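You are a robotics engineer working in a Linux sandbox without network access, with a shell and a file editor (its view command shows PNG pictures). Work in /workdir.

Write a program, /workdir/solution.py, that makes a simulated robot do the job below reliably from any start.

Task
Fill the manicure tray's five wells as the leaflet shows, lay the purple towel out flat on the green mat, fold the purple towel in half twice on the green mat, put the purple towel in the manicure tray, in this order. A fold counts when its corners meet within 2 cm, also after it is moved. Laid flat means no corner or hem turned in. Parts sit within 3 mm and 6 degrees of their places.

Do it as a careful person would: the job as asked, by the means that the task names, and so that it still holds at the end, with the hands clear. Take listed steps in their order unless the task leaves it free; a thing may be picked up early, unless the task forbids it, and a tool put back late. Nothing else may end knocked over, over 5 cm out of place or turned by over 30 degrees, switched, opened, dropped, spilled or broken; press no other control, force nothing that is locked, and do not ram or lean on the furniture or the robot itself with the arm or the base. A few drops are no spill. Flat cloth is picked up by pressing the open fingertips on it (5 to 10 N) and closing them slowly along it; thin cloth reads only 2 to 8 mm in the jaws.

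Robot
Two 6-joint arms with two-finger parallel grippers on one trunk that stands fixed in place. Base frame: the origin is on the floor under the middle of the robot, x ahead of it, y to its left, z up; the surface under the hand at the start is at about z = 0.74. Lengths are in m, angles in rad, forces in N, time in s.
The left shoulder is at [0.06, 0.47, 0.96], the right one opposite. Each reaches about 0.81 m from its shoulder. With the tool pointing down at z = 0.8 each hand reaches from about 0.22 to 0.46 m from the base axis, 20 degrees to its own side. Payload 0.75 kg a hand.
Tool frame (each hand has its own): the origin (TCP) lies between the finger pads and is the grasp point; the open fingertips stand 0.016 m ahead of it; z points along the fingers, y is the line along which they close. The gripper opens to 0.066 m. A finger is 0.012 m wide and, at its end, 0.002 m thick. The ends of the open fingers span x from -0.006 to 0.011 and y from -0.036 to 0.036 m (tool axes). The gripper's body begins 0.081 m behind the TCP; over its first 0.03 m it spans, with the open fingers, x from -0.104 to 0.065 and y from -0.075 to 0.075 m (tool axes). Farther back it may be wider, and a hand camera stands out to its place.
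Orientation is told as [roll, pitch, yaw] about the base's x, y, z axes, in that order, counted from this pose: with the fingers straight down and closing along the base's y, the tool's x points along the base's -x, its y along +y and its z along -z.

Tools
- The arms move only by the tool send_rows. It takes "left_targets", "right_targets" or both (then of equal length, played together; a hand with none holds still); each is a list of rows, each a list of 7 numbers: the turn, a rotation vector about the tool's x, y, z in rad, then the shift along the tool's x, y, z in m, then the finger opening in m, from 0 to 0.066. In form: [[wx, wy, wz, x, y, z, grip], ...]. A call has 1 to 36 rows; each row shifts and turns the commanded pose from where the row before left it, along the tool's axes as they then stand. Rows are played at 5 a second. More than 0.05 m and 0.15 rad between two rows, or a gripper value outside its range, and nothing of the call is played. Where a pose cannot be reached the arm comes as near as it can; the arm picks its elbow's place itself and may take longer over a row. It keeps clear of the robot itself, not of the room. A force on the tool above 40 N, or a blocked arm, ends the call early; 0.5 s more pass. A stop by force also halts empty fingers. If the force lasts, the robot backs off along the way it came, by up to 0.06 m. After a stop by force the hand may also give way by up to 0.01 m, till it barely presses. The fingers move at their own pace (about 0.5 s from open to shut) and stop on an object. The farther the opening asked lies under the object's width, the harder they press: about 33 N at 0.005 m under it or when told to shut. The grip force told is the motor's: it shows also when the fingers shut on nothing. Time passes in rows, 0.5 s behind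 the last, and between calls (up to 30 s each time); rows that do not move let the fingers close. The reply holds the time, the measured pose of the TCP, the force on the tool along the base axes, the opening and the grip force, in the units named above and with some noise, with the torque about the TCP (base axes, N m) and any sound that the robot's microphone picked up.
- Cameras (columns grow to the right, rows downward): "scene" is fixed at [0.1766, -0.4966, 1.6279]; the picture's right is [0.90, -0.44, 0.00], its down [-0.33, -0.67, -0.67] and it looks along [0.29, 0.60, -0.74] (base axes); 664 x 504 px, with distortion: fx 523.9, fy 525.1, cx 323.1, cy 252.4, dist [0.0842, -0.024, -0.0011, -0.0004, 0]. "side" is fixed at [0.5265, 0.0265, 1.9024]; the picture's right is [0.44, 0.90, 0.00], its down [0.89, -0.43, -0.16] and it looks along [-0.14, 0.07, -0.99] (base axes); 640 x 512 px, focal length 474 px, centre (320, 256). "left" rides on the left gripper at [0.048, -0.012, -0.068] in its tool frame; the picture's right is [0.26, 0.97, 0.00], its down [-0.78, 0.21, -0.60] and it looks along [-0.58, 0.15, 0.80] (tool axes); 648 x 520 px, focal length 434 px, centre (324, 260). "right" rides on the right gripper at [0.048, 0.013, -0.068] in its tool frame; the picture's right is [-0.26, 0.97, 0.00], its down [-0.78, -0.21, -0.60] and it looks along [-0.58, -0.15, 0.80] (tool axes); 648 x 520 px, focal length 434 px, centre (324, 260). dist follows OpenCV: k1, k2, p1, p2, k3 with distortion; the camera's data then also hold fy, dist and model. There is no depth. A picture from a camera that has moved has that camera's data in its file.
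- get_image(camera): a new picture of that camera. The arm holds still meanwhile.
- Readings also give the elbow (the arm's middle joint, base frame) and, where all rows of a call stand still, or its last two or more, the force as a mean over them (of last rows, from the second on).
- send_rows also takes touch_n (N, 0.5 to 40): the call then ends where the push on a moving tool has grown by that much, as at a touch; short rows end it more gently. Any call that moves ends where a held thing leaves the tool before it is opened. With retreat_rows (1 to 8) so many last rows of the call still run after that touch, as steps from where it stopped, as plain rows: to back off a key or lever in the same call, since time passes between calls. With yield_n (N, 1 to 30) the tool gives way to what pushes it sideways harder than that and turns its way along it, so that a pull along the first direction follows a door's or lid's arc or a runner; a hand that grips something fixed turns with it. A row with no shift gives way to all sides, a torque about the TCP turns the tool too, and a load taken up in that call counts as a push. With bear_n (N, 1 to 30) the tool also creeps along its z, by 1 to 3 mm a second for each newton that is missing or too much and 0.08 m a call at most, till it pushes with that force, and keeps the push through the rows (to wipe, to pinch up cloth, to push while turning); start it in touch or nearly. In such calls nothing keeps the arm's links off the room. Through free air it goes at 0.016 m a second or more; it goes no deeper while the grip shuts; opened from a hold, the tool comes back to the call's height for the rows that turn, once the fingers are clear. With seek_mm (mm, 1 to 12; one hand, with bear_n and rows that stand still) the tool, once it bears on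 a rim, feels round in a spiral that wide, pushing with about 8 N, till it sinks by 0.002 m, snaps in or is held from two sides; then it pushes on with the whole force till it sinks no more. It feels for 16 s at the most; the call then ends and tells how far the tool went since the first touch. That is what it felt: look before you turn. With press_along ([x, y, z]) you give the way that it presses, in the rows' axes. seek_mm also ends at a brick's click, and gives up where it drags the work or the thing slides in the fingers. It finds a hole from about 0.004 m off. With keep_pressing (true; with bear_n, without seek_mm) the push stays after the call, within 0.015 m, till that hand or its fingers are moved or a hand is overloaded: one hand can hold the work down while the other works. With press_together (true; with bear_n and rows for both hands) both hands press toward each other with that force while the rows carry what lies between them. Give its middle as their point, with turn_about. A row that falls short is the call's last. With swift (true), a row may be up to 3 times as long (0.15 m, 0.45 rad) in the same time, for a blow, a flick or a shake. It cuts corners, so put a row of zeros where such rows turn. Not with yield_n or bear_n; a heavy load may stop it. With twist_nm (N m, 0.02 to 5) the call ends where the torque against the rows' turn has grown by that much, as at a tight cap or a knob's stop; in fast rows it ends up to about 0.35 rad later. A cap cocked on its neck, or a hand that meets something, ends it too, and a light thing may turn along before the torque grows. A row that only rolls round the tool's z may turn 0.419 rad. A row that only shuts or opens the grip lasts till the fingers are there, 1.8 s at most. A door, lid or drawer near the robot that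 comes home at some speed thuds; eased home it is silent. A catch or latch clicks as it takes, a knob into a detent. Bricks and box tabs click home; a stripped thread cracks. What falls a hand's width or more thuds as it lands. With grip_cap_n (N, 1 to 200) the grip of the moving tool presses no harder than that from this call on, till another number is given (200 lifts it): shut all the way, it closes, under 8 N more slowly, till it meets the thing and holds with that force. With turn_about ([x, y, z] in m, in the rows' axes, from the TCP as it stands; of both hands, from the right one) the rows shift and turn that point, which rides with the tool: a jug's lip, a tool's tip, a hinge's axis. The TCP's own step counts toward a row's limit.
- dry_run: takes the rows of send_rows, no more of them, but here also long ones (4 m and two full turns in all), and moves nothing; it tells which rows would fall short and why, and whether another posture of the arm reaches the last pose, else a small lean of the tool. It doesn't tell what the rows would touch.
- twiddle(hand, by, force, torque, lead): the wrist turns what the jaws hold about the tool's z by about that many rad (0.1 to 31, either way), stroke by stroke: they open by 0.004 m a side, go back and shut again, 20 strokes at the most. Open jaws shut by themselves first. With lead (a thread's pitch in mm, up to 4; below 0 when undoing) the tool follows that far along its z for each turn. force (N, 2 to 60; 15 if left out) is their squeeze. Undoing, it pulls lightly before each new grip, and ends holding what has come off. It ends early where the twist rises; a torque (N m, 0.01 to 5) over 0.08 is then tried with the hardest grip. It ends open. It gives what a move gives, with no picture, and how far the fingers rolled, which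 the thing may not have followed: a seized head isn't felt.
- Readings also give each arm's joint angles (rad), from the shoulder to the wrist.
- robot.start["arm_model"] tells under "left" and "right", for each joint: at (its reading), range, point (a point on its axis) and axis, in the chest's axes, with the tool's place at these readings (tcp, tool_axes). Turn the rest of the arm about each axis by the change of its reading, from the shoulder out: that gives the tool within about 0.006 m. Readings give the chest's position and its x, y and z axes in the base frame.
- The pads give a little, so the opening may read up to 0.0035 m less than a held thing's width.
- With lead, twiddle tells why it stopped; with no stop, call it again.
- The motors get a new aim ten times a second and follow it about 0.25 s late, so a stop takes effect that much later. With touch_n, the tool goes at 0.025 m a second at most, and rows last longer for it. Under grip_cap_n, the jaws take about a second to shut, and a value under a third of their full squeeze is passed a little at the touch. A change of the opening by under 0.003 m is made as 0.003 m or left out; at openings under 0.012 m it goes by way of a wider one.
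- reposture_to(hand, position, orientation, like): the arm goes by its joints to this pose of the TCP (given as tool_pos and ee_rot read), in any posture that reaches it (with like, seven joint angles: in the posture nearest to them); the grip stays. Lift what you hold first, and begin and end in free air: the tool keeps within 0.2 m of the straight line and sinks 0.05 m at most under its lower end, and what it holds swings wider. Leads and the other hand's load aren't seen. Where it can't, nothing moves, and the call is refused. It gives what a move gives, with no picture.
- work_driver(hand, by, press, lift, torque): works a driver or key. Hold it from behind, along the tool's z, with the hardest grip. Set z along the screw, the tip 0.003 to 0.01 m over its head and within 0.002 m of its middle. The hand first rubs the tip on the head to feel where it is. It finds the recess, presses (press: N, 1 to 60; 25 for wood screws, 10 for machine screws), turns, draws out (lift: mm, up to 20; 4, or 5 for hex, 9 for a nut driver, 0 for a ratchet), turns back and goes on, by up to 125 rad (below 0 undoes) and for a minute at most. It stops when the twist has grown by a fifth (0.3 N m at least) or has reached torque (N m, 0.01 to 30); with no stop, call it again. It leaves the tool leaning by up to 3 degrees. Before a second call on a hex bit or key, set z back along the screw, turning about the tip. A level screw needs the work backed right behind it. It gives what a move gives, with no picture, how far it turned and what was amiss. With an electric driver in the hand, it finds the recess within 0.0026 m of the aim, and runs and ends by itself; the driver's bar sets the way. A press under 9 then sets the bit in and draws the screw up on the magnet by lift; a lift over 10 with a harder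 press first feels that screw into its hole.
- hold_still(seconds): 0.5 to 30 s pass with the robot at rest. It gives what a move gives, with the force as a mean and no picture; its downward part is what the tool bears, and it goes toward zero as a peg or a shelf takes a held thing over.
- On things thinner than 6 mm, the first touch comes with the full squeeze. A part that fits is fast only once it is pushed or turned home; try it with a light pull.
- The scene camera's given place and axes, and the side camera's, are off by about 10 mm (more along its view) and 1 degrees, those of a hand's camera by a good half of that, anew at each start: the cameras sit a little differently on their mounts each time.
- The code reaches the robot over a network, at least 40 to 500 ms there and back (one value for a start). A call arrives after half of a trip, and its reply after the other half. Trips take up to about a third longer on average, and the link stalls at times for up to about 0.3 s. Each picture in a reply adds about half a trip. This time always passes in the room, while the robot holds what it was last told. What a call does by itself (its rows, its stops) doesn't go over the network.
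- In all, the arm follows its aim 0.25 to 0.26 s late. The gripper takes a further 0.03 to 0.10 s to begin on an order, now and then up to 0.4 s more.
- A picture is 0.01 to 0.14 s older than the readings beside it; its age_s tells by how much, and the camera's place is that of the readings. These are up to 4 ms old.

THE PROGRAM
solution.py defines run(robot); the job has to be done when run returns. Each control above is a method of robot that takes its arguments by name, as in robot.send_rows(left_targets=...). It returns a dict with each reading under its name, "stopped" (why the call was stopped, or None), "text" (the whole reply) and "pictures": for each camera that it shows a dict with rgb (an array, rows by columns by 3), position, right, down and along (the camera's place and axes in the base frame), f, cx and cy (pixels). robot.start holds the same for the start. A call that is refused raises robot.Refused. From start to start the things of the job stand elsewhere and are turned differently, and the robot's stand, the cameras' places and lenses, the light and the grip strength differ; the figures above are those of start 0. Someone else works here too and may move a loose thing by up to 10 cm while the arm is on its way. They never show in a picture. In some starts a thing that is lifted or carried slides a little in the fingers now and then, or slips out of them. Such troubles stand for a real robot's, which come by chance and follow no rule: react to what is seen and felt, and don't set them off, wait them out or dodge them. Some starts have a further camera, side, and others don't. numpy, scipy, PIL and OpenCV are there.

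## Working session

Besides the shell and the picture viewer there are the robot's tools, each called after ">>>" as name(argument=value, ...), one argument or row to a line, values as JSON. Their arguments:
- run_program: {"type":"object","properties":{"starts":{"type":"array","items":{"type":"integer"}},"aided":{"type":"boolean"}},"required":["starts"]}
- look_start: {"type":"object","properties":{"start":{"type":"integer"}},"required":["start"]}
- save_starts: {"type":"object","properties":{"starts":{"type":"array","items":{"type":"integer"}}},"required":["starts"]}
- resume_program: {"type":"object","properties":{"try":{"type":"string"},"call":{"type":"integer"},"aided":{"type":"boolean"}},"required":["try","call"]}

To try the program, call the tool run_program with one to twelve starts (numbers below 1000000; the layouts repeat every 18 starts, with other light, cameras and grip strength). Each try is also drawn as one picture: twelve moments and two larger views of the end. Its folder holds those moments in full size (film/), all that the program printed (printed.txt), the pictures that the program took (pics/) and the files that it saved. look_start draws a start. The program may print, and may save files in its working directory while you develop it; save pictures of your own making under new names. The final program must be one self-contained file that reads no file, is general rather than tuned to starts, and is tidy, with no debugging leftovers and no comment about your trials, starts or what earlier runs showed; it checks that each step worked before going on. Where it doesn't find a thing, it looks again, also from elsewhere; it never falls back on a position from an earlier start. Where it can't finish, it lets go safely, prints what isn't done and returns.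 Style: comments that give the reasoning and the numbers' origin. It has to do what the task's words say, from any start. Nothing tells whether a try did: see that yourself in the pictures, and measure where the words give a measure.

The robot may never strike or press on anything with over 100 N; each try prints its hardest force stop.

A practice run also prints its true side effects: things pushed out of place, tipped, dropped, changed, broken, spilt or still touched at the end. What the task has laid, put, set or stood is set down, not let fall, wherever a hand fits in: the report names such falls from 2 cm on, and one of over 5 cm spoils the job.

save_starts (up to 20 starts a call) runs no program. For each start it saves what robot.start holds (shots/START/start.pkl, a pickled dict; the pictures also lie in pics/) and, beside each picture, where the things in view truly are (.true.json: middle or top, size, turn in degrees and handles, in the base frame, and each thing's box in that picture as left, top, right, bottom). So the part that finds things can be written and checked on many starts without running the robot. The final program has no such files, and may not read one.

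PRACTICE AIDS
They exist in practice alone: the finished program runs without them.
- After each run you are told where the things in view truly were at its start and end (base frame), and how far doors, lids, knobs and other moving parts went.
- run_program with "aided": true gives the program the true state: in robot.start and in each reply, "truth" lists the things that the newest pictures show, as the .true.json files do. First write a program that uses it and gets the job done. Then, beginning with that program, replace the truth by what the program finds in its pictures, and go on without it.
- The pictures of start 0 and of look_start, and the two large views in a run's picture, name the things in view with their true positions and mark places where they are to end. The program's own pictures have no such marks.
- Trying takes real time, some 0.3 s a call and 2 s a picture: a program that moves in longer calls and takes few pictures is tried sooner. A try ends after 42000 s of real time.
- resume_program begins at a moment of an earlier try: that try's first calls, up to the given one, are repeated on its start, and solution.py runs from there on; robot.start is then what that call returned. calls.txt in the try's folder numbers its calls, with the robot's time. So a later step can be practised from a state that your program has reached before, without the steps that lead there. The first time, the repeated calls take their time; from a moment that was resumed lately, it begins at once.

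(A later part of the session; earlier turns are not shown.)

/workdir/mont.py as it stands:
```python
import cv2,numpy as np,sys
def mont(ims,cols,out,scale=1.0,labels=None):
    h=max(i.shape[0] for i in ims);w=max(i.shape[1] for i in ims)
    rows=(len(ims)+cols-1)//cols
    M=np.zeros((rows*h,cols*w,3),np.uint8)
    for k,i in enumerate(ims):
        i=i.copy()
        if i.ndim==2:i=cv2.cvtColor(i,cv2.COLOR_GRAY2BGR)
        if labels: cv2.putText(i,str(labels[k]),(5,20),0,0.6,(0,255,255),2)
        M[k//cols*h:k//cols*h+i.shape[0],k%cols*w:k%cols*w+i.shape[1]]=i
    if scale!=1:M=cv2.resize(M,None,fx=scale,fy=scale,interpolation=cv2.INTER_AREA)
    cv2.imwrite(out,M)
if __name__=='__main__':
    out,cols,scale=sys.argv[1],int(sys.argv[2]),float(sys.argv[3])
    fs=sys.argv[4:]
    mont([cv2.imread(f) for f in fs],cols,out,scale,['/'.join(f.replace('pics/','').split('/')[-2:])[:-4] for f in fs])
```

View /workdir/v/a.png

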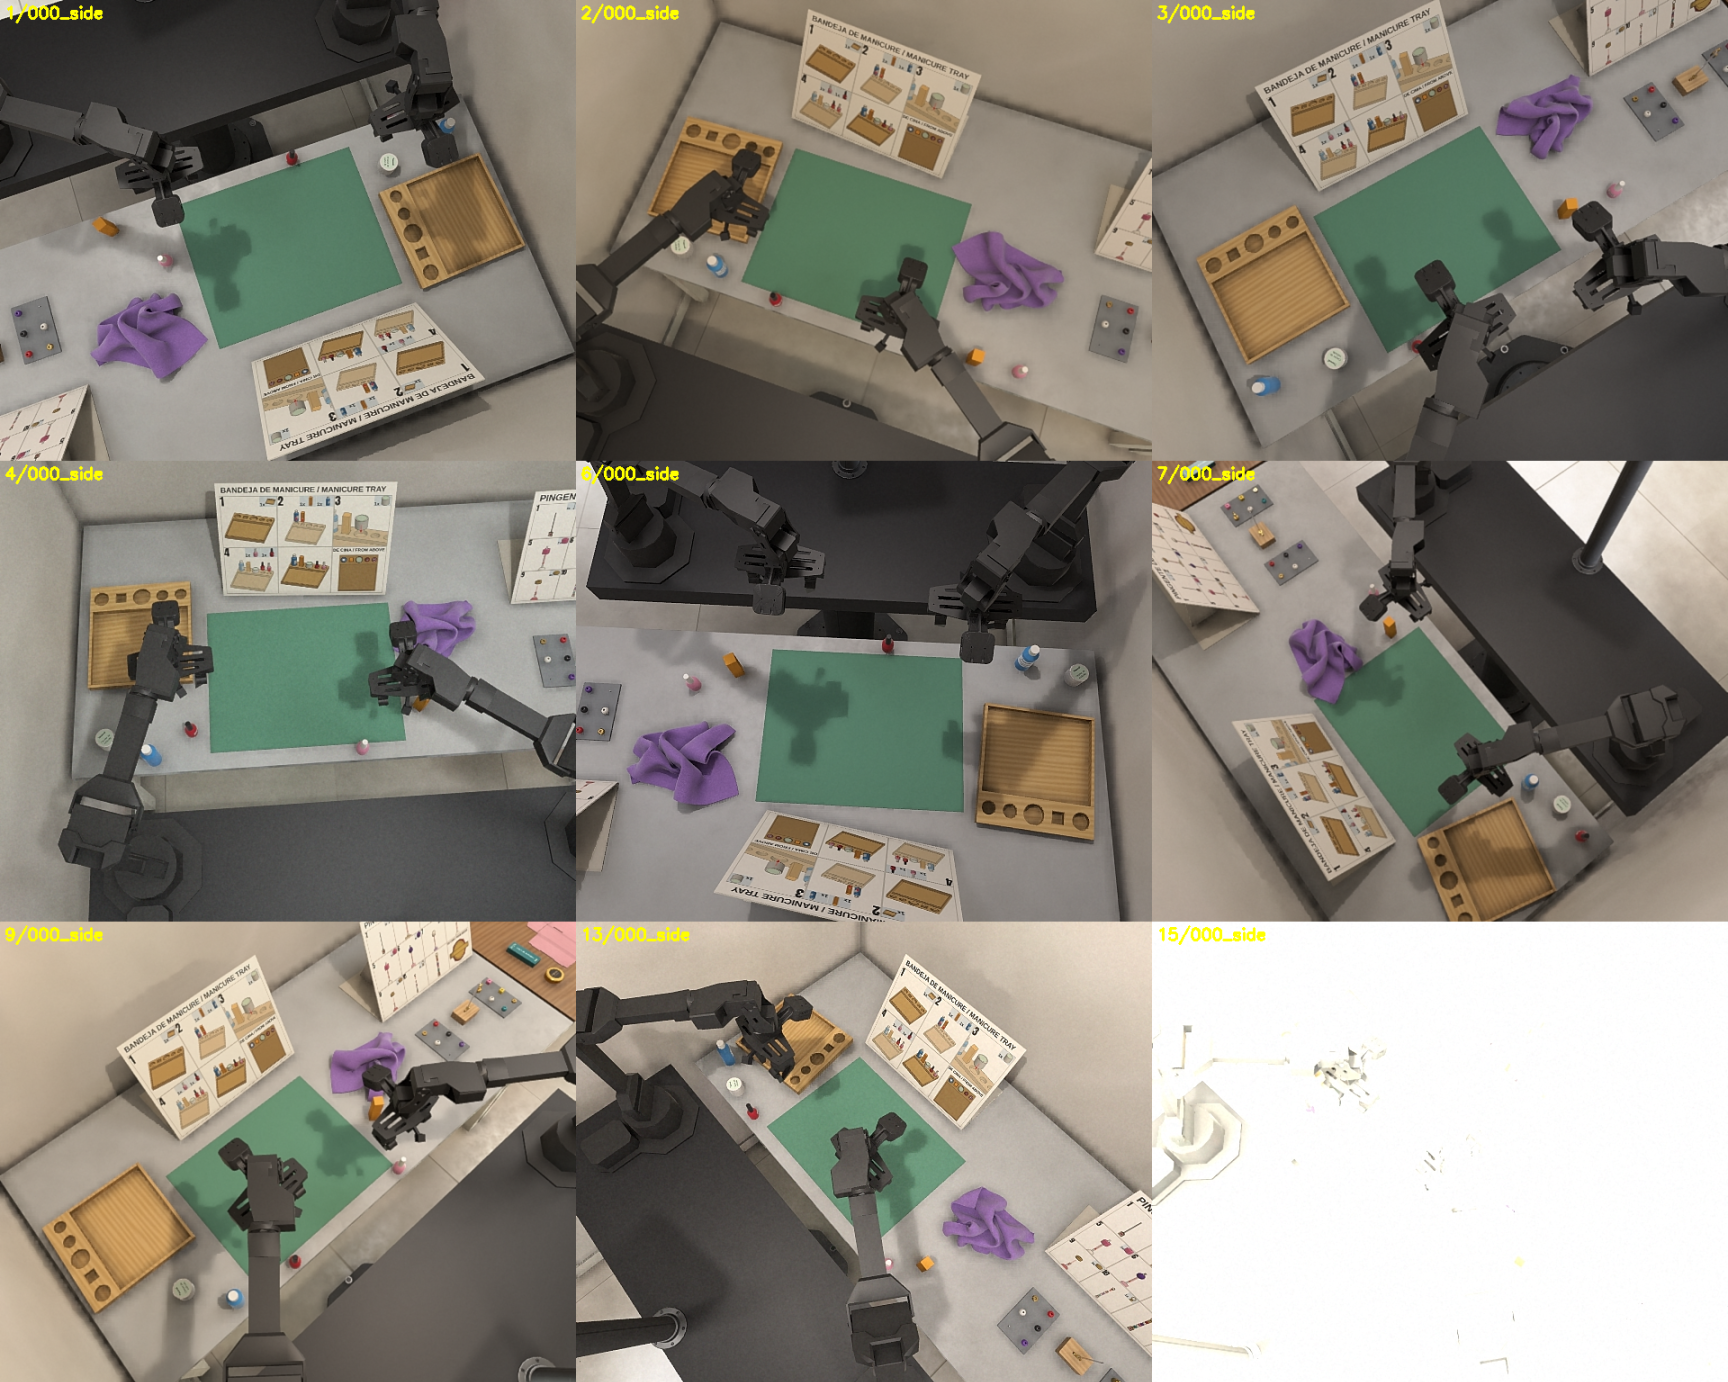

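View /workdir/v/b.png

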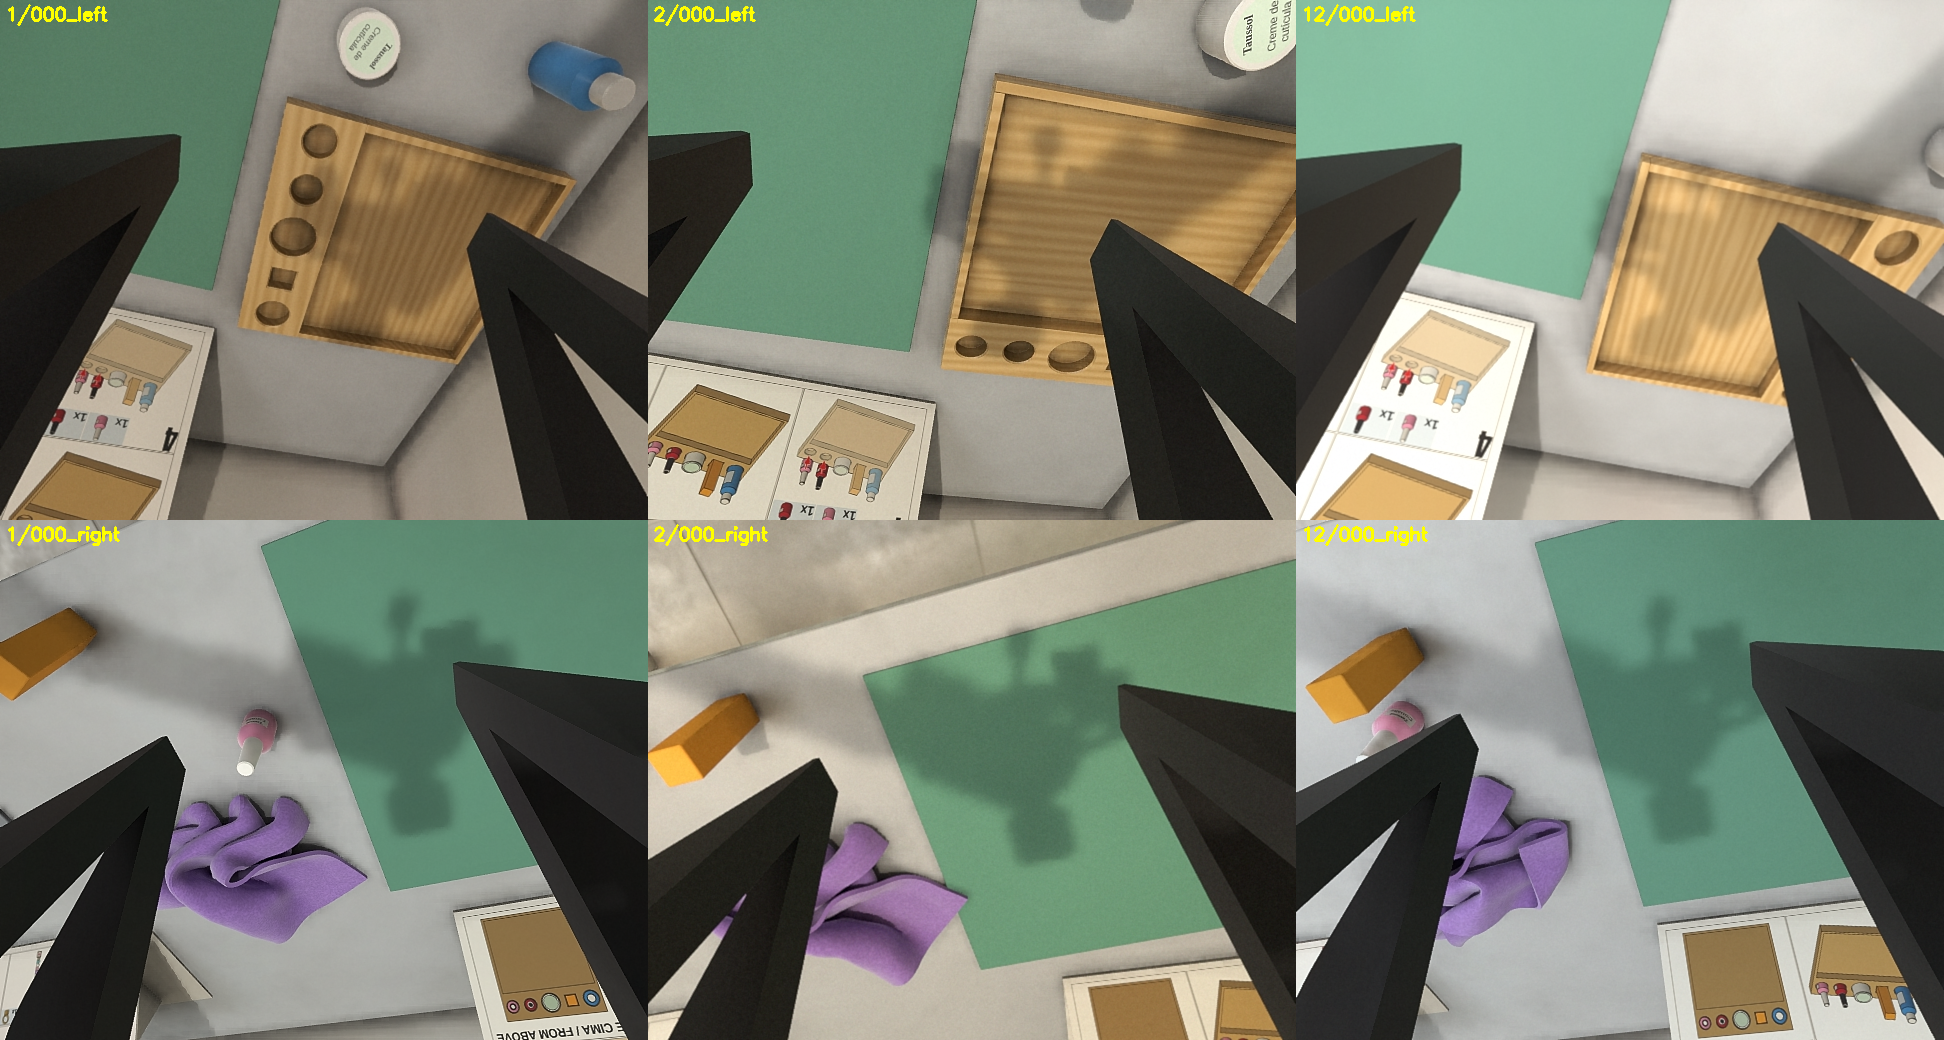

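View /workdir/v/c.png

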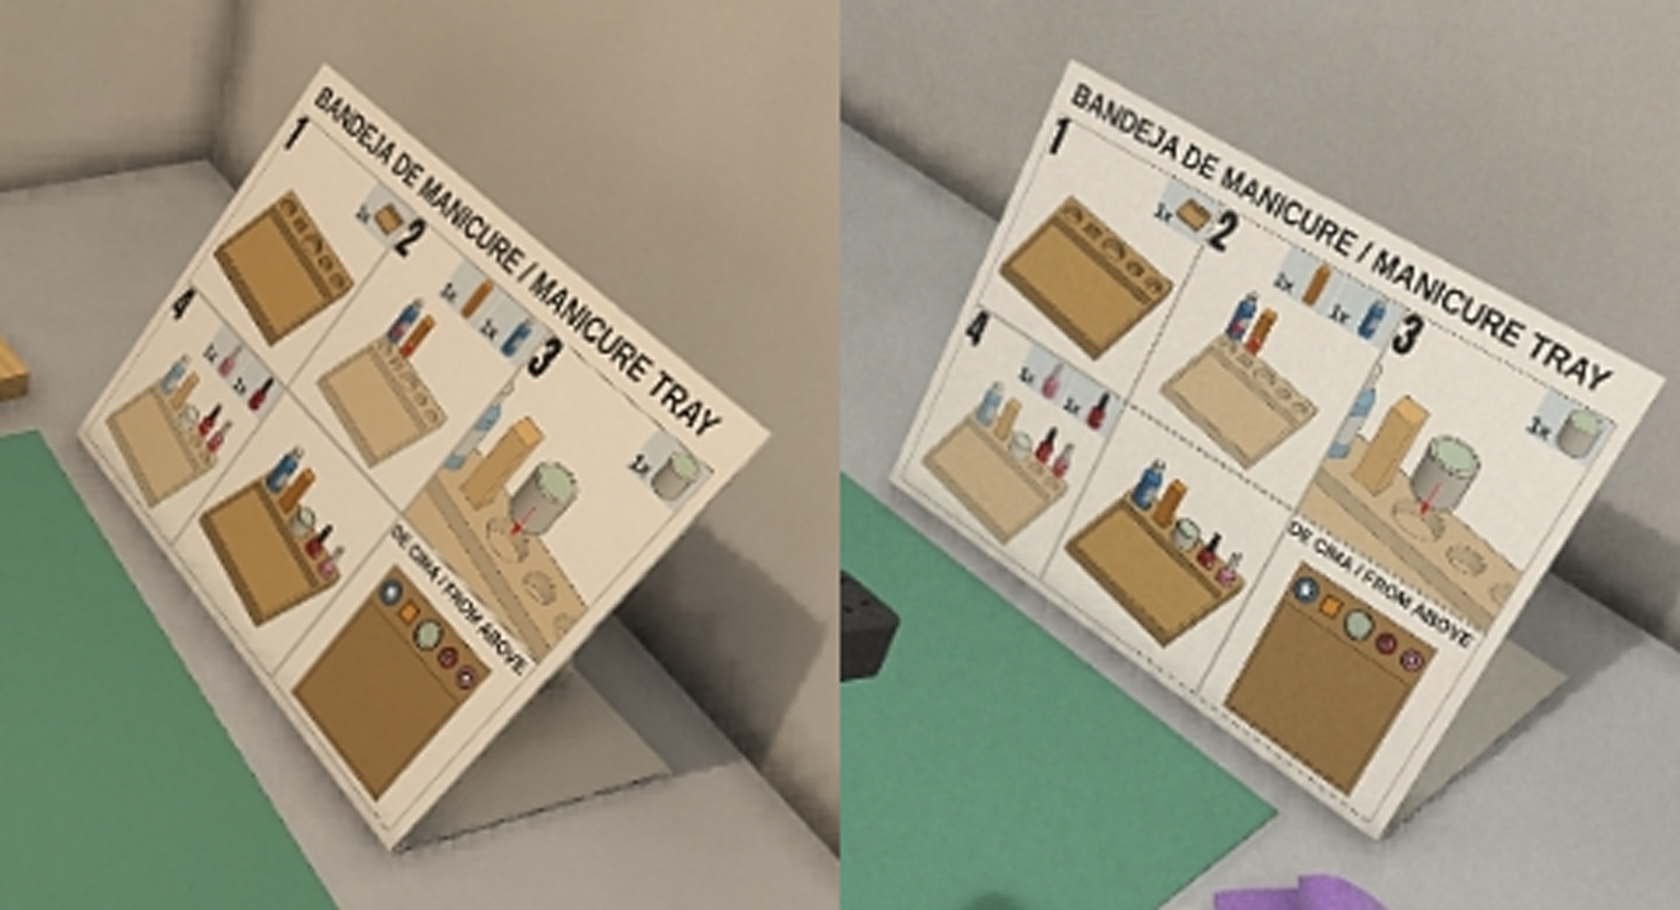

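```bash
cd /workdir; cat > solution.py <<'E'
import time, os, numpy as np
def show(tag,r,t0):
    print('---',tag,'real %.1f'%(time.time()-t0), 'keys',[k for k in r.keys()], 'pics',list(r.get('pictures',{}).keys()))
    print(r['text'])
def run(robot):
    print([a for a in dir(robot) if not a.startswith('_')])
    print(robot.start.get('truth'))
    t=time.time(); r=robot.dry_run(left_targets=[[0,0,0,-0.1,0,0,0.066]]*6); show('dry',r,t)
    t=time.time(); r=robot.send_rows(left_targets=[[0,0,0,-0.02,0,0,0.066]]*5); show('mv',r,t)
    t=time.time(); r=robot.send_rows(left_targets=[[0,0,0,0,0,0,0.066]]*3); show('still',r,t)
    t=time.time(); r=robot.send_rows(left_targets=[[0,0,0,0,0,0,0.03]]*3,right_targets=[[0,0,0,0,0,0,0.03]]*3); show('grip',r,t)
    t=time.time(); r=robot.get_image(camera='left'); show('img',r,t)
    print(r.get('truth'))
    t=time.time(); r=robot.get_image(camera='right'); show('img',r,t)
    t=time.time(); r=robot.send_rows(left_targets=[[0,0,0,0.02,0,0,0.0]]*5,right_targets=[[0,0,0,0,-0.04,0,0.0]]*5); show('back',r,t)
    t=time.time(); r=robot.get_image(camera='left'); show('img',r,t)
    t=time.time(); r=robot.get_image(camera='right'); show('img',r,t)
    t=time.time(); r=robot.hold_still(seconds=5); show('hold',r,t)
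    t=time.time(); r=robot.get_image(camera='scene'); show('img',r,t)
E
```

```text
(no output)
```

>>> run_program(
  starts=[0],
  aided=true,
)

```text
start 0: the program ran to its end; ended at 12 s after 11 calls; force stops 0; side effects: none; picture: runs/002_start0/film.png
truly, at the start (base frame, m): manicure tray middle [0.509, 0.556, 0.751], turned 1.0 degrees; red polish bottle middle [0.284, 0.594, 0.775], turned -90.0 degrees; remover bottle middle [0.324, 0.476, 0.789], turned 83.0 degrees; cuticle cream jar middle [0.293, 0.659, 0.76], turned -99.0 degrees; pink polish bottle middle [0.36, -0.203, 0.775], turned -47.0 degrees; nail buffer block middle [0.399, -0.117, 0.785], turned -106.0 degrees; purple towel middle [0.526, -0.167, 0.762], its own corners [[0.409, -0.086, 0.764], [0.471, -0.21, 0.743], [0.602, -0.267, 0.743], [0.54, -0.022, 0.747]], 29% lying open; green mat top [0.461, 0.17, 0.743], turned 90.0 degrees; manicure tray top [0.478, 0.555, 0.746], turned 91.0 degrees
truly, at the end (base frame, m): manicure tray middle [0.509, 0.556, 0.751], turned 1.0 degrees; red polish bottle middle [0.284, 0.594, 0.775], turned -90.0 degrees; remover bottle middle [0.324, 0.476, 0.789], turned 83.0 degrees; cuticle cream jar middle [0.293, 0.659, 0.76], turned -99.0 degrees; pink polish bottle middle [0.36, -0.203, 0.775], turned -47.0 degrees; nail buffer block middle [0.399, -0.117, 0.785], turned -106.0 degrees; purple towel middle [0.526, -0.167, 0.762], its own corners [[0.409, -0.086, 0.764], [0.471, -0.21, 0.743], [0.602, -0.267, 0.743], [0.54, -0.022, 0.747]], 29% lying open; green mat top [0.461, 0.17, 0.743], turned 90.0 degrees; manicure tray top [0.478, 0.555, 0.746], turned 91.0 degrees; white round bead middle [0.456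, -0.44, 0.753], turned -90.0 degrees; gold flat bead middle [0.506, -0.44, 0.75], turned -90.0 degrees; purple round bead middle [0.406, -0.49, 0.753], turned -90.0 degrees; black round bead middle [0.456, -0.49, 0.753], turned -90.0 degrees; red round bead middle [0.506, -0.49, 0.753], turned -90.0 degrees; charm pin middle [0.476, -0.59, 0.813], turned -90.0 degrees
int angles', 'right_elbow', "left joints allow a turn about the tool's z of", "right joints allow a turn about the tool's z of", 'chest position', 'chest axes', 'truth', 'pictures'] pics []
t: 5.9
left_tool_pos: [0.3349, 0.2522, 1.0704]
left_ee_rot: [0.016, 0.018, -0.005]
left_contact_force: [8.1, -5.6, 4.1]
left_torque: [0.07, 0.22, -0.06]
left_width: 0.0
left_finger_force: 25.9
left_joint angles: [0.67, -0.014, 0.0, 1.553, -0.002, 1.625, 0.665]
left_elbow: [0.1031, 0.4359, 1.2609]
right_tool_pos: [0.3589, -0.2075, 0.9737]
right_ee_rot: [-0.012, 0.019, 0.0]
right_contact_force: [8.1, 7.4, 0.6]
right_torque: [-0.18, 0.16, 0.03]
right_width: 0.0
right_finger_force: 26.1
right_joint angles: [0.719, 0.176, 0.0, 1.635, 0.005, 1.354, 0.716]
right_elbow: [0.144, -0.3972, 1.2449]
left joints allow a turn about the tool's z of: [3.665, -2.269]
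right joints allow a turn about the tool's z of: [2.269, -3.665]
chest position: [0.0001, -0.0, 0.9599]
chest axes: [[1.0, 0.0, 0.0], [0.0, 1.0, 0.0], [0.0, 0.0, 1.0]]
--- img real 0.5 keys ['stopped', 'text', 'taken', 'truth', 'pictures'] pics ['left']
taken
--- img real 0.3 keys ['stopped', 'text', 'taken', 'truth', 'pictures'] pics ['right']
taken
--- hold real 2.7 keys ['stopped', 'text', 't', 'left_tool_pos', 'left_ee_rot', 'left_contact_force', 'left_mean force', 'left_torque', 'left_width', 'left_finger_force', 'left_joint angles', 'left_elbow', 'right_tool_pos', 'right_ee_rot', 'right_contact_force', 'right_mean force', 'right_torque', 'right_width', 'right_finger_force', 'right_joint angles', 'right_elbow', 'chest position', 'chest axes', 'truth', 'pictures'] pics []
t: 11.6
left_tool_pos: [0.3349, 0.2523, 1.0704]
left_ee_rot: [0.016, 0.018, -0.003]
left_contact_force: [8.3, -5.8, 4.4]
left_mean force: [8.43, -6.29, 4.13]
left_torque: [0.1, 0.19, -0.01]
left_width: 0.0
left_finger_force: 25.2
left_joint angles: [0.67, -0.014, 0.0, 1.553, -0.002, 1.625, 0.665]
left_elbow: [0.1031, 0.4359, 1.2609]
right_tool_pos: [0.3585, -0.2078, 0.9731]
right_ee_rot: [-0.012, 0.021, 0.002]
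right_contact_force: [8.7, 8.1, 1.5]
right_mean force: [8.8, 7.76, 1.25]
right_torque: [-0.26, 0.17, 0.01]
right_width: 0.0
right_finger_force: 25.7
right_joint angles: [0.719, 0.176, 0.0, 1.639, 0.005, 1.353, 0.716]
right_elbow: [0.144, -0.3972, 1.2449]
chest position: [0.0001, -0.0, 0.9599]
chest axes: [[1.0, 0.0, 0.0], [0.0, 1.0, 0.0], [0.0, 0.0, 1.0]]
--- img real 0.6 keys ['stopped', 'text', 'taken', 'truth', 'pictures'] pics ['scene']
taken
```

```bash
cd /workdir; ls -R runs/002_start0 | head -40; cat runs/002_start0/calls.txt; cut -c1-900 runs/002_start0/printed.txt | head -75; python3 mont.py v/a.png 2 1 runs/002_start0/pics/*_{left,right}.png
```

```text
runs/002_start0:
calls.txt
film
film.png
pics
printed.txt
solution.py

runs/002_start0/film:
00_0s.png
01_0s.png
02_6s.png
03_6s.png
04_6s.png
05_12s.png
06_12s.png
07_12s.png
08_12s.png
09_12s.png
10_12s.png
11_12s.png

runs/002_start0/pics:
000_left.json
000_left.png
000_right.json
000_right.png
000_scene.json
000_scene.png
000_side.json
000_side.png
005_left.json
005_left.png
006_right.json
006_right.png
009_left.json
009_left.png
010_right.json
010_right.png
013_scene.json
1 0.1 s dry_run
2 1.6 s send_rows
3 2.8 s send_rows
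4 4.2 s send_rows
5 4.2 s get_image
6 4.3 s get_image
7 5.9 s send_rows
8 5.9 s get_image
9 6.0 s get_image
10 11.6 s hold_still
11 11.6 s get_image
['Refused', 'start']
[{'name': 'manicure tray', 'centre': [0.509, 0.556, 0.751], 'size': [0.276, 0.256, 0.022], 'yaw': 1.0, 'tilt': 0, 'foot_top_z': [0.74, 0.762]}, {'name': 'red polish bottle', 'centre': [0.284, 0.594, 0.775], 'size': [0.029, 0.029, 0.07], 'yaw': -90.0, 'tilt': 0, 'foot_top_z': [0.74, 0.81]}, {'name': 'remover bottle', 'centre': [0.324, 0.476, 0.789], 'size': [0.036, 0.036, 0.099], 'yaw': 83.0, 'tilt': 0, 'foot_top_z': [0.74, 0.839]}, {'name': 'cuticle cream jar', 'centre': [0.293, 0.659, 0.76], 'size': [0.045, 0.045, 0.04], 'yaw': -99.0, 'tilt': 0, 'foot_top_z': [0.74, 0.78]}, {'name': 'pink polish bottle', 'centre': [0.36, -0.203, 0.775], 'size': [0.029, 0.029, 0.07], 'yaw': -47.0, 'tilt': 0, 'foot_top_z': [0.74, 0.81]}, {'name': 'nail buffer block', 'centre': [0.399, -0.117, 0.785], 'size': [0.025, 0.025, 0.09], 'yaw': -106.0, 'tilt': 0, 'foot_top_z': [0.74, 0.83]}, {'name': 'purple towe
--- dry real 0.2 keys ['stopped', 'text', 'left hand would fall short', 'truth', 'pictures'] pics []
left hand would fall short: row 2, 3, 4, 5, 6 (row 2: the arm is stretched; short by 0.006 m and 0.0 rad; no clear posture reaches the last pose from here)
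--- mv real 0.9 keys ['stopped', 'text', 't', 'left_tool_pos', 'left_ee_rot', 'left_contact_force', 'left_torque', 'left_width', 'left_finger_force', 'left_joint angles', 'left_elbow', 'right_tool_pos', 'right_ee_rot', 'right_contact_force', 'right_torque', 'right_width', 'right_finger_force', 'right_joint angles', 'right_elbow', "left joints allow a turn about the tool's z of", 'chest position', 'chest axes', 'truth', 'pictures'] pics []
t: 1.6
left_tool_pos: [0.4294, 0.252, 1.0701]
left_ee_rot: [0.009, 0.012, -0.003]
left_contact_force: [-9.8, 6.1, -5.8]
left_torque: [-0.22, -0.15, 0.0]
left_width: 0.0659
left_finger_force: 0.1
left_joint angles: [0.534, 0.257, 0.0, 1.197, -0.002, 1.703, 0.531]
left_elbow: [0.1751, 0.402, 1.2351]
right_tool_pos: [0.3524, -0.0121, 0.9744]
right_ee_rot: [-0.014, 0.011, 0.005]
right_contact_force: [4.3, 6.8, 3.2]
right_torque: [-0.25, 0.04, -0.08]
right_width: 0.0659
right_finger_force: 0.0
right_joint angles: [1.002, 0.756, 0.0, 0.693, 0.002, 1.71, 0.997]
right_elbow: [0.194, -0.2599, 1.1379]
left joints allow a turn about the tool's z of: [3.491, -2.443]
chest position: [0.0001, -0.0, 0.9599]
chest axes: [[1.0, 0.0, 0.0], [0.0, 1.0, 0.0], [0.0, 0.0, 1.0]]
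--- still real 0.6 keys ['stopped', 'text', 't', 'left_tool_pos', 'left_ee_rot', 'left_contact_force', 'left_mean force', 'left_torque', 'left_width', 'left_finger_force', 'left_joint angles', 'left_elbow', 'right_tool_pos', 'right_ee_rot', 'right_contact_force', 'right_mean force', 'right_torque', 'right_width', 'right_finger_force', 'right_joint angles', 'right_elbow', "left joints allow a turn about the tool's z of", 'chest position', 'chest axes', 'truth', 'pictures'] pics []
t: 2.8
left_tool_pos: [0.4297, 0.2518, 1.0702]
left_ee_rot: [0.009, 0.012, -0.003]
left_contact_force: [-9.4, 5.5, -6.6]
left_mean force: [-10.09, 5.69, -6.14]
left_torque: [-0.2, -0.2, -0.01]
left_width: 0.0659
left_finger_force: 0.1
left_joint angles: [0.534, 0.258, 0.0, 1.194, -0.002, 1.703, 0.529]
left_elbow: [0.176, 0.402, 1.235]
right_tool_pos: [0.3524, -0.0121, 0.9744]
right_ee_rot: [-0.014, 0.011, 0.005]
right_contact_force: [4.3, 7.7, 2.3]
right_mean force: [4.17, 6.81, 3.29]
right_torque: [-0.25, 0.05, -0.04]
right_width: 0.0659
right_finger_force: 0.1
right_joint angles: [1.002, 0.756, 0.0, 0.693, 0.002, 1.71, 0.997]
right_elbow: [0.194, -0.2599, 1.1379]
left joints allow a turn about the tool's z of: [3.491, -2.443]
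chest position: [0.0001, -0.0, 0.9599]
chest axes: [[1.0, 0.0, 0.0], [0.0, 1.0, 0.0], [0.0, 0.0, 1.0]]
--- grip real 0.7 keys ['stopped', 'text', 't', 'left_tool_pos', 'left_ee_rot', 'left_contact_force', 'left_mean force', 'left_torque', 'left_width', 'left_finger_force', 'left_joint angles', 'left_elbow', 'right_tool_pos', 'right_ee_rot', 'right_contact_force', 'right_mean force', 'right_torque', 'right_width', 'right_finger_force', 'right_joint angles', 'right_elbow', "left joints allow a turn about the tool's z of", "right joints allow a turn about the tool's z of", 'chest position', 'chest axes', 'truth', 'pictures'] pics []
t: 4.2
left_tool_pos: [0.4298, 0.252, 1.0702]
left_ee_rot: [0.009, 0.012, -0.003]
left_contact_force: [-6.4, 3.0, -3.9]
left_mean force: [-7.36, 4.01, -4.12]
left_torque: [-0.18, -0.16, 0.02]
left_width: 0.03
left_finger_force: 0.1
left_joint angles: [0.534, 0.258, 0.0, 1.194, -0.002, 1.703, 0.529]
left_elbow: [0.176, 0.402, 1.235]
right_tool_pos: [0.3523, -0.0121, 0.9744]
right_ee_rot: [-0.014, 0.011, 0.005]
right_contact_force: [3.9, 6.8, 2.1]
right_mean force: [4.27, 6.63, 2.82]
right_torque: [-0.29, 0.06, -0.01]
right_width: 0.03
right_finger_force: 0.2
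right_joint angles: [1.002, 0.756, 0.0, 0.693, 0.002, 1.71, 0.997]
right_elbow: [0.194, -0.2599, 1.1379]
left joints allow a turn about the tool's z of: [3.491, -2.443]
right joints allow a turn about the tool's z of: [1.92, -4.014]
chest position: [0.0001, -0.0, 0.9599]
chest axes: [[1.0, 0.0, 0.0], [0.0, 1.0, 0.0], [0.0, 0.0, 1.0]]
--- img real 0.4 keys ['stopped', 'text', 'taken', 'truth', 'pictures'] pics ['left']
taken
[{'name': 'manicure tray', 'centre': [0.509, 0.556, 0.751], 'size': [0.276, 0.256, 0.022], 'yaw': 1.0, 'tilt': 0, 'foot_top_z': [0.74, 0.762]}, {'name': 'red polish bottle', 'centre': [0.284, 0.594, 0.775], 'size': [0.029, 0.029, 0.07], 'yaw': -90.0, 'tilt': 0, 'foot_top_z': [0.74, 0.81]}, {'name': 'remover bottle', 'centre': [0.324, 0.476, 0.789], 'size': [0.036, 0.036, 0.099], 'yaw': 83.0, 'tilt': 0, 'foot_top_z': [0.74, 0.839]}, {'name': 'cuticle cream jar', 'centre': [0.293, 0.659, 0.76], 'size': [0.045, 0.045, 0.04], 'yaw': -99.0, 'tilt': 0, 'foot_top_z': [0.74, 0.78]}, {'name': 'pink polish bottle', 'centre': [0.36, -0.203, 0.775], 'size': [0.029, 0.029, 0.07], 'yaw': -47.0, 'tilt': 0, 'foot_top_z': [0.74, 0.81]}, {'name': 'nail buffer block', 'centre': [0.399, -0.117, 0.785], 'size': [0.025, 0.025, 0.09], 'yaw': -106.0, 'tilt': 0, 'foot_top_z': [0.74, 0.83]}, {'name': 'purple towe
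```

View /workdir/v/a.png

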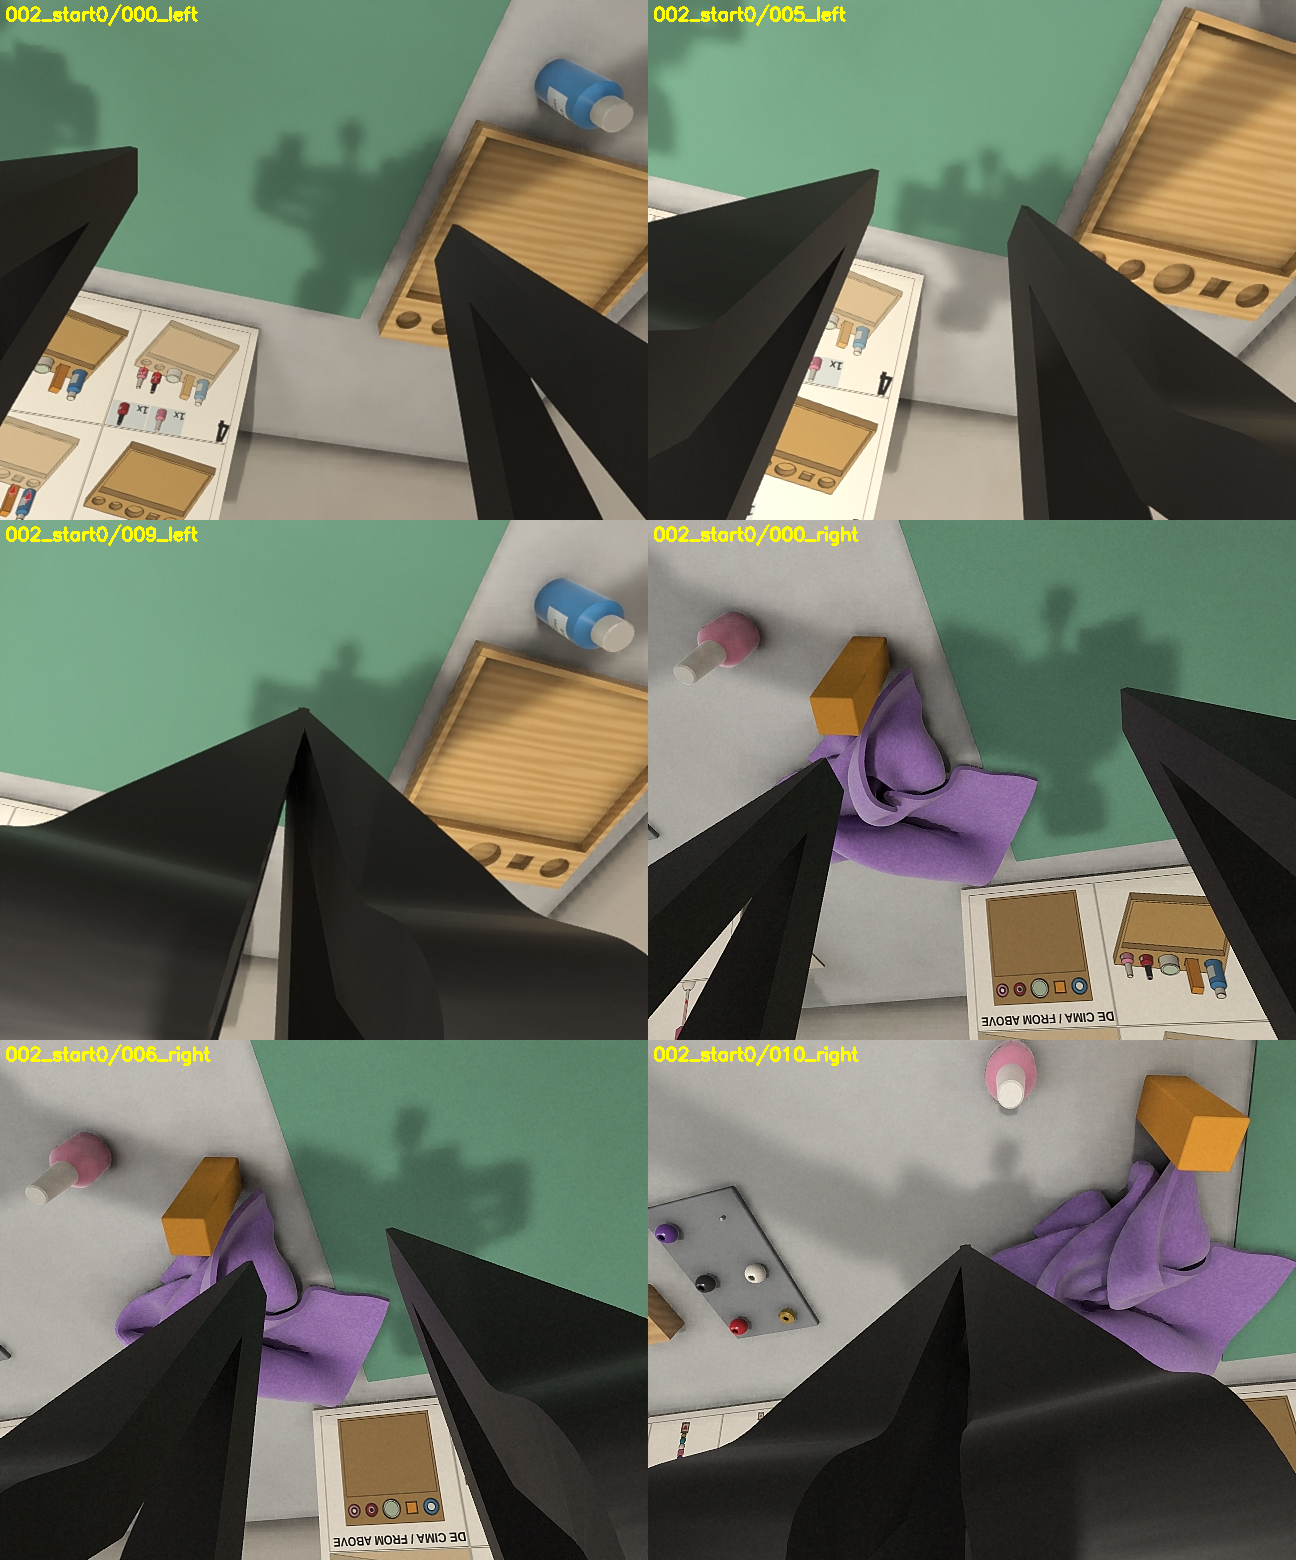

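```bash
cd /workdir; cat > dev.py <<'E'
import json,pickle,cv2,numpy as np
from mont import mont
def load(s):
    st=pickle.load(open(f'shots/{s}/start.pkl','rb'))
    seen={}
    for c in st['pictures']:
        for t in json.load(open(f'shots/{s}/pics/000_{c}.true.json'))['things']:
            seen[t['name']+('T' if 'top' in t else '')]=t
    return st,seen
def loadpic(path):
    p=json.load(open(path[:-4]+'.json')); p={k:(np.array(v) if isinstance(v,list) else v) for k,v in p.items()}
    p['rgb']=cv2.imread(path)[:,:,::-1].copy(); return p
def proj(p,P):
    R=np.array([p['right'],p['down'],p['along']]); X=(np.array(P)-p['position'])@R.T
    x=X[:,:2]/X[:,2:]
    if 'dist' in p:
        k1,k2,p1,p2,k3=p['dist']; r2=(x**2).sum(1,keepdims=True)
        x=x*(1+k1*r2+k2*r2**2)
    return x*[p['f'],p.get('fy',p['f'])]+[p['cx'],p['cy']],X[:,2]
def rect(c,size,yaw,z,n=40):
    a=np.radians(yaw);R=np.array([[np.cos(a),-np.sin(a)],[np.sin(a),np.cos(a)]])
    C=np.array([[1,1],[1,-1],[-1,-1],[-1,1],[1,1]])*np.array(size[:2])/2@R.T+c[:2]
    P=np.vstack([np.linspace(C[i],C[i+1],n) for i in range(4)])
    return np.c_[P,np.full(len(P),z)]
E
python3 -c "
from dev import *
ims=[]
for s in range(20):
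    st,T=load(s)
    print(s,[(c,p['rgb'].shape[:2],p['f'],p.get('dist'),p.get('model')) for c,p in st['pictures'].items()])
for s in [0,1,2,3,4,6]:
    st,T=load(s)
    for c in ['left','right']:
        p=st['pictures'][c]; im=p['rgb'][:,:,::-1].copy()
        m=T['green matT'];t=T['manicure tray']
        for P in [rect(m['top'],m['size'],m['yaw'],.743),rect(t['centre'],t['size'],t['yaw'],.762)]:
            u,d=proj(p,P)
            for q in u[d>0]: cv2.circle(im,tuple(np.clip(q,-1e4,1e4).astype(int).tolist()),2,(0,0,255),-1)
        am=st['arm_model'][c]; R=np.array(am['tool_axes']).T; tcp=np.array(st[c+'_tool_pos'])
        F=np.array([[x,y,.016] for x in(-.006,.006) for y in (-.033,.033)])@R.T+tcp
        for q in proj(p,F)[0]: cv2.circle(im,tuple(q.astype(int).tolist()),3,(0,255,255),-1)
        ims.append(im)
mont(ims,4,'v/a.png',0.75)
"
```

```text
0 [('scene', (504, 664), 523.9, array([ 0.0842, -0.024 , -0.0011, -0.0004,  0.    ]), 'radial'), ('right', (520, 648), 433.7, None, None), ('left', (520, 648), 433.7, None, None), ('side', (512, 640), 473.6, None, None)]
1 [('scene', (504, 664), 471.7, array([ 0.0842, -0.024 , -0.0011, -0.0004,  0.    ]), 'radial'), ('right', (520, 648), 433.7, None, None), ('left', (520, 648), 433.7, None, None), ('side', (512, 640), 525.8, None, None)]
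2 [('scene', (504, 664), 492.1, array([ 0.0842, -0.024 , -0.0011, -0.0004,  0.    ]), 'radial'), ('right', (520, 648), 433.7, None, None), ('left', (520, 648), 433.7, None, None), ('side', (512, 640), 703.4, None, None)]
3 [('scene', (504, 664), 673.9, array([ 0.0842, -0.024 , -0.0011, -0.0004,  0.    ]), 'radial'), ('right', (520, 648), 433.7, None, None), ('left', (520, 648), 433.7, None, None), ('side', (512, 640), 558.8, None, None)]
4 [('scene', (504, 664), 595.1, array([ 0.0842, -0.024 , -0.0011, -0.0004,  0.    ]), 'radial'), ('right', (520, 648), 433.7, None, None), ('left', (520, 648), 433.7, None, None), ('side', (512, 640), 703.4, None, None)]
5 [('scene', (504, 664), 673.9, array([ 0.0842, -0.024 , -0.0011, -0.0004,  0.    ]), 'radial'), ('right', (520, 648), 433.7, None, None), ('left', (520, 648), 433.7, None, None), ('side', (512, 640), 451.9, None, None)]
6 [('scene', (504, 664), 506.7, array([ 0.0842, -0.024 , -0.0011, -0.0004,  0.    ]), 'radial'), ('right', (520, 648), 433.7, None, None), ('left', (520, 648), 433.7, None, None), ('side', (512, 640), 545.1, None, None)]
7 [('scene', (504, 664), 640.2, array([ 0.0842, -0.024 , -0.0011, -0.0004,  0.    ]), 'radial'), ('right', (520, 648), 433.7, None, None), ('left', (520, 648), 433.7, None, None), ('side', (512, 640), 617.5, None, None)]
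8 [('scene', (504, 664), 430.7, array([ 0.0842, -0.024 , -0.0011, -0.0004,  0.    ]), 'radial'), ('right', (520, 648), 433.7, None, None), ('left', (520, 648), 433.7, None, None), ('side', (512, 640), 472.1, None, None)]
9 [('scene', (504, 664), 408.0, array([ 0.0842, -0.024 , -0.0011, -0.0004,  0.    ]), 'radial'), ('right', (520, 648), 433.7, None, None), ('left', (520, 648), 433.7, None, None), ('side', (512, 640), 519.5, None, None)]
10 [('scene', (504, 664), 445.2, array([ 0.0842, -0.024 , -0.0011, -0.0004,  0.    ]), 'radial'), ('right', (520, 648), 433.7, None, None), ('left', (520, 648), 433.7, None, None), ('side', (512, 640), 515.1, None, None)]
11 [('scene', (504, 664), 518.5, array([ 0.0842, -0.024 , -0.0011, -0.0004,  0.    ]), 'radial'), ('right', (520, 648), 433.7, None, None), ('left', (520, 648), 433.7, None, None), ('side', (512, 640), 464.4, None, None)]
12 [('scene', (504, 664), 507.2, array([ 0.0842, -0.024 , -0.0011, -0.0004,  0.    ]), 'radial'), ('right', (520, 648), 433.7, None, None), ('left', (520, 648), 433.7, None, None), ('side', (512, 640), 427.9, None, None)]
13 [('scene', (504, 664), 673.9, array([ 0.0842, -0.024 , -0.0011, -0.0004,  0.    ]), 'radial'), ('right', (520, 648), 433.7, None, None), ('left', (520, 648), 433.7, None, None), ('side', (512, 640), 452.1, None, None)]
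14 [('scene', (504, 664), 542.0, array([ 0.0842, -0.024 , -0.0011, -0.0004,  0.    ]), 'radial'), ('right', (520, 648), 433.7, None, None), ('left', (520, 648), 433.7, None, None), ('side', (512, 640), 543.0, None, None)]
15 [('scene', (504, 664), 673.9, array([ 0.0842, -0.024 , -0.0011, -0.0004,  0.    ]), 'radial'), ('right', (520, 648), 433.7, None, None), ('left', (520, 648), 433.7, None, None), ('side', (512, 640), 643.1, None, None)]
16 [('scene', (504, 664), 521.5, array([ 0.0842, -0.024 , -0.0011, -0.0004,  0.    ]), 'radial'), ('right', (520, 648), 433.7, None, None), ('left', (520, 648), 433.7, None, None), ('side', (512, 640), 703.4, None, None)]
17 [('scene', (504, 664), 673.9, array([ 0.0842, -0.024 , -0.0011, -0.0004,  0.    ]), 'radial'), ('right', (520, 648), 433.7, None, None), ('left', (520, 648), 433.7, None, None), ('side', (512, 640), 463.8, None, None)]
18 [('scene', (504, 664), 673.9, array([ 0.0842, -0.024 , -0.0011, -0.0004,  0.    ]), 'radial'), ('right', (520, 648), 433.7, None, None), ('left', (520, 648), 433.7, None, None), ('side', (512, 640), 430.2, None, None)]
19 [('scene', (504, 664), 432.8, array([ 0.0842, -0.024 , -0.0011, -0.0004,  0.    ]), 'radial'), ('right', (520, 648), 433.7, None, None), ('left', (520, 648), 433.7, None, None), ('side', (512, 640), 703.4, None, None)]
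```

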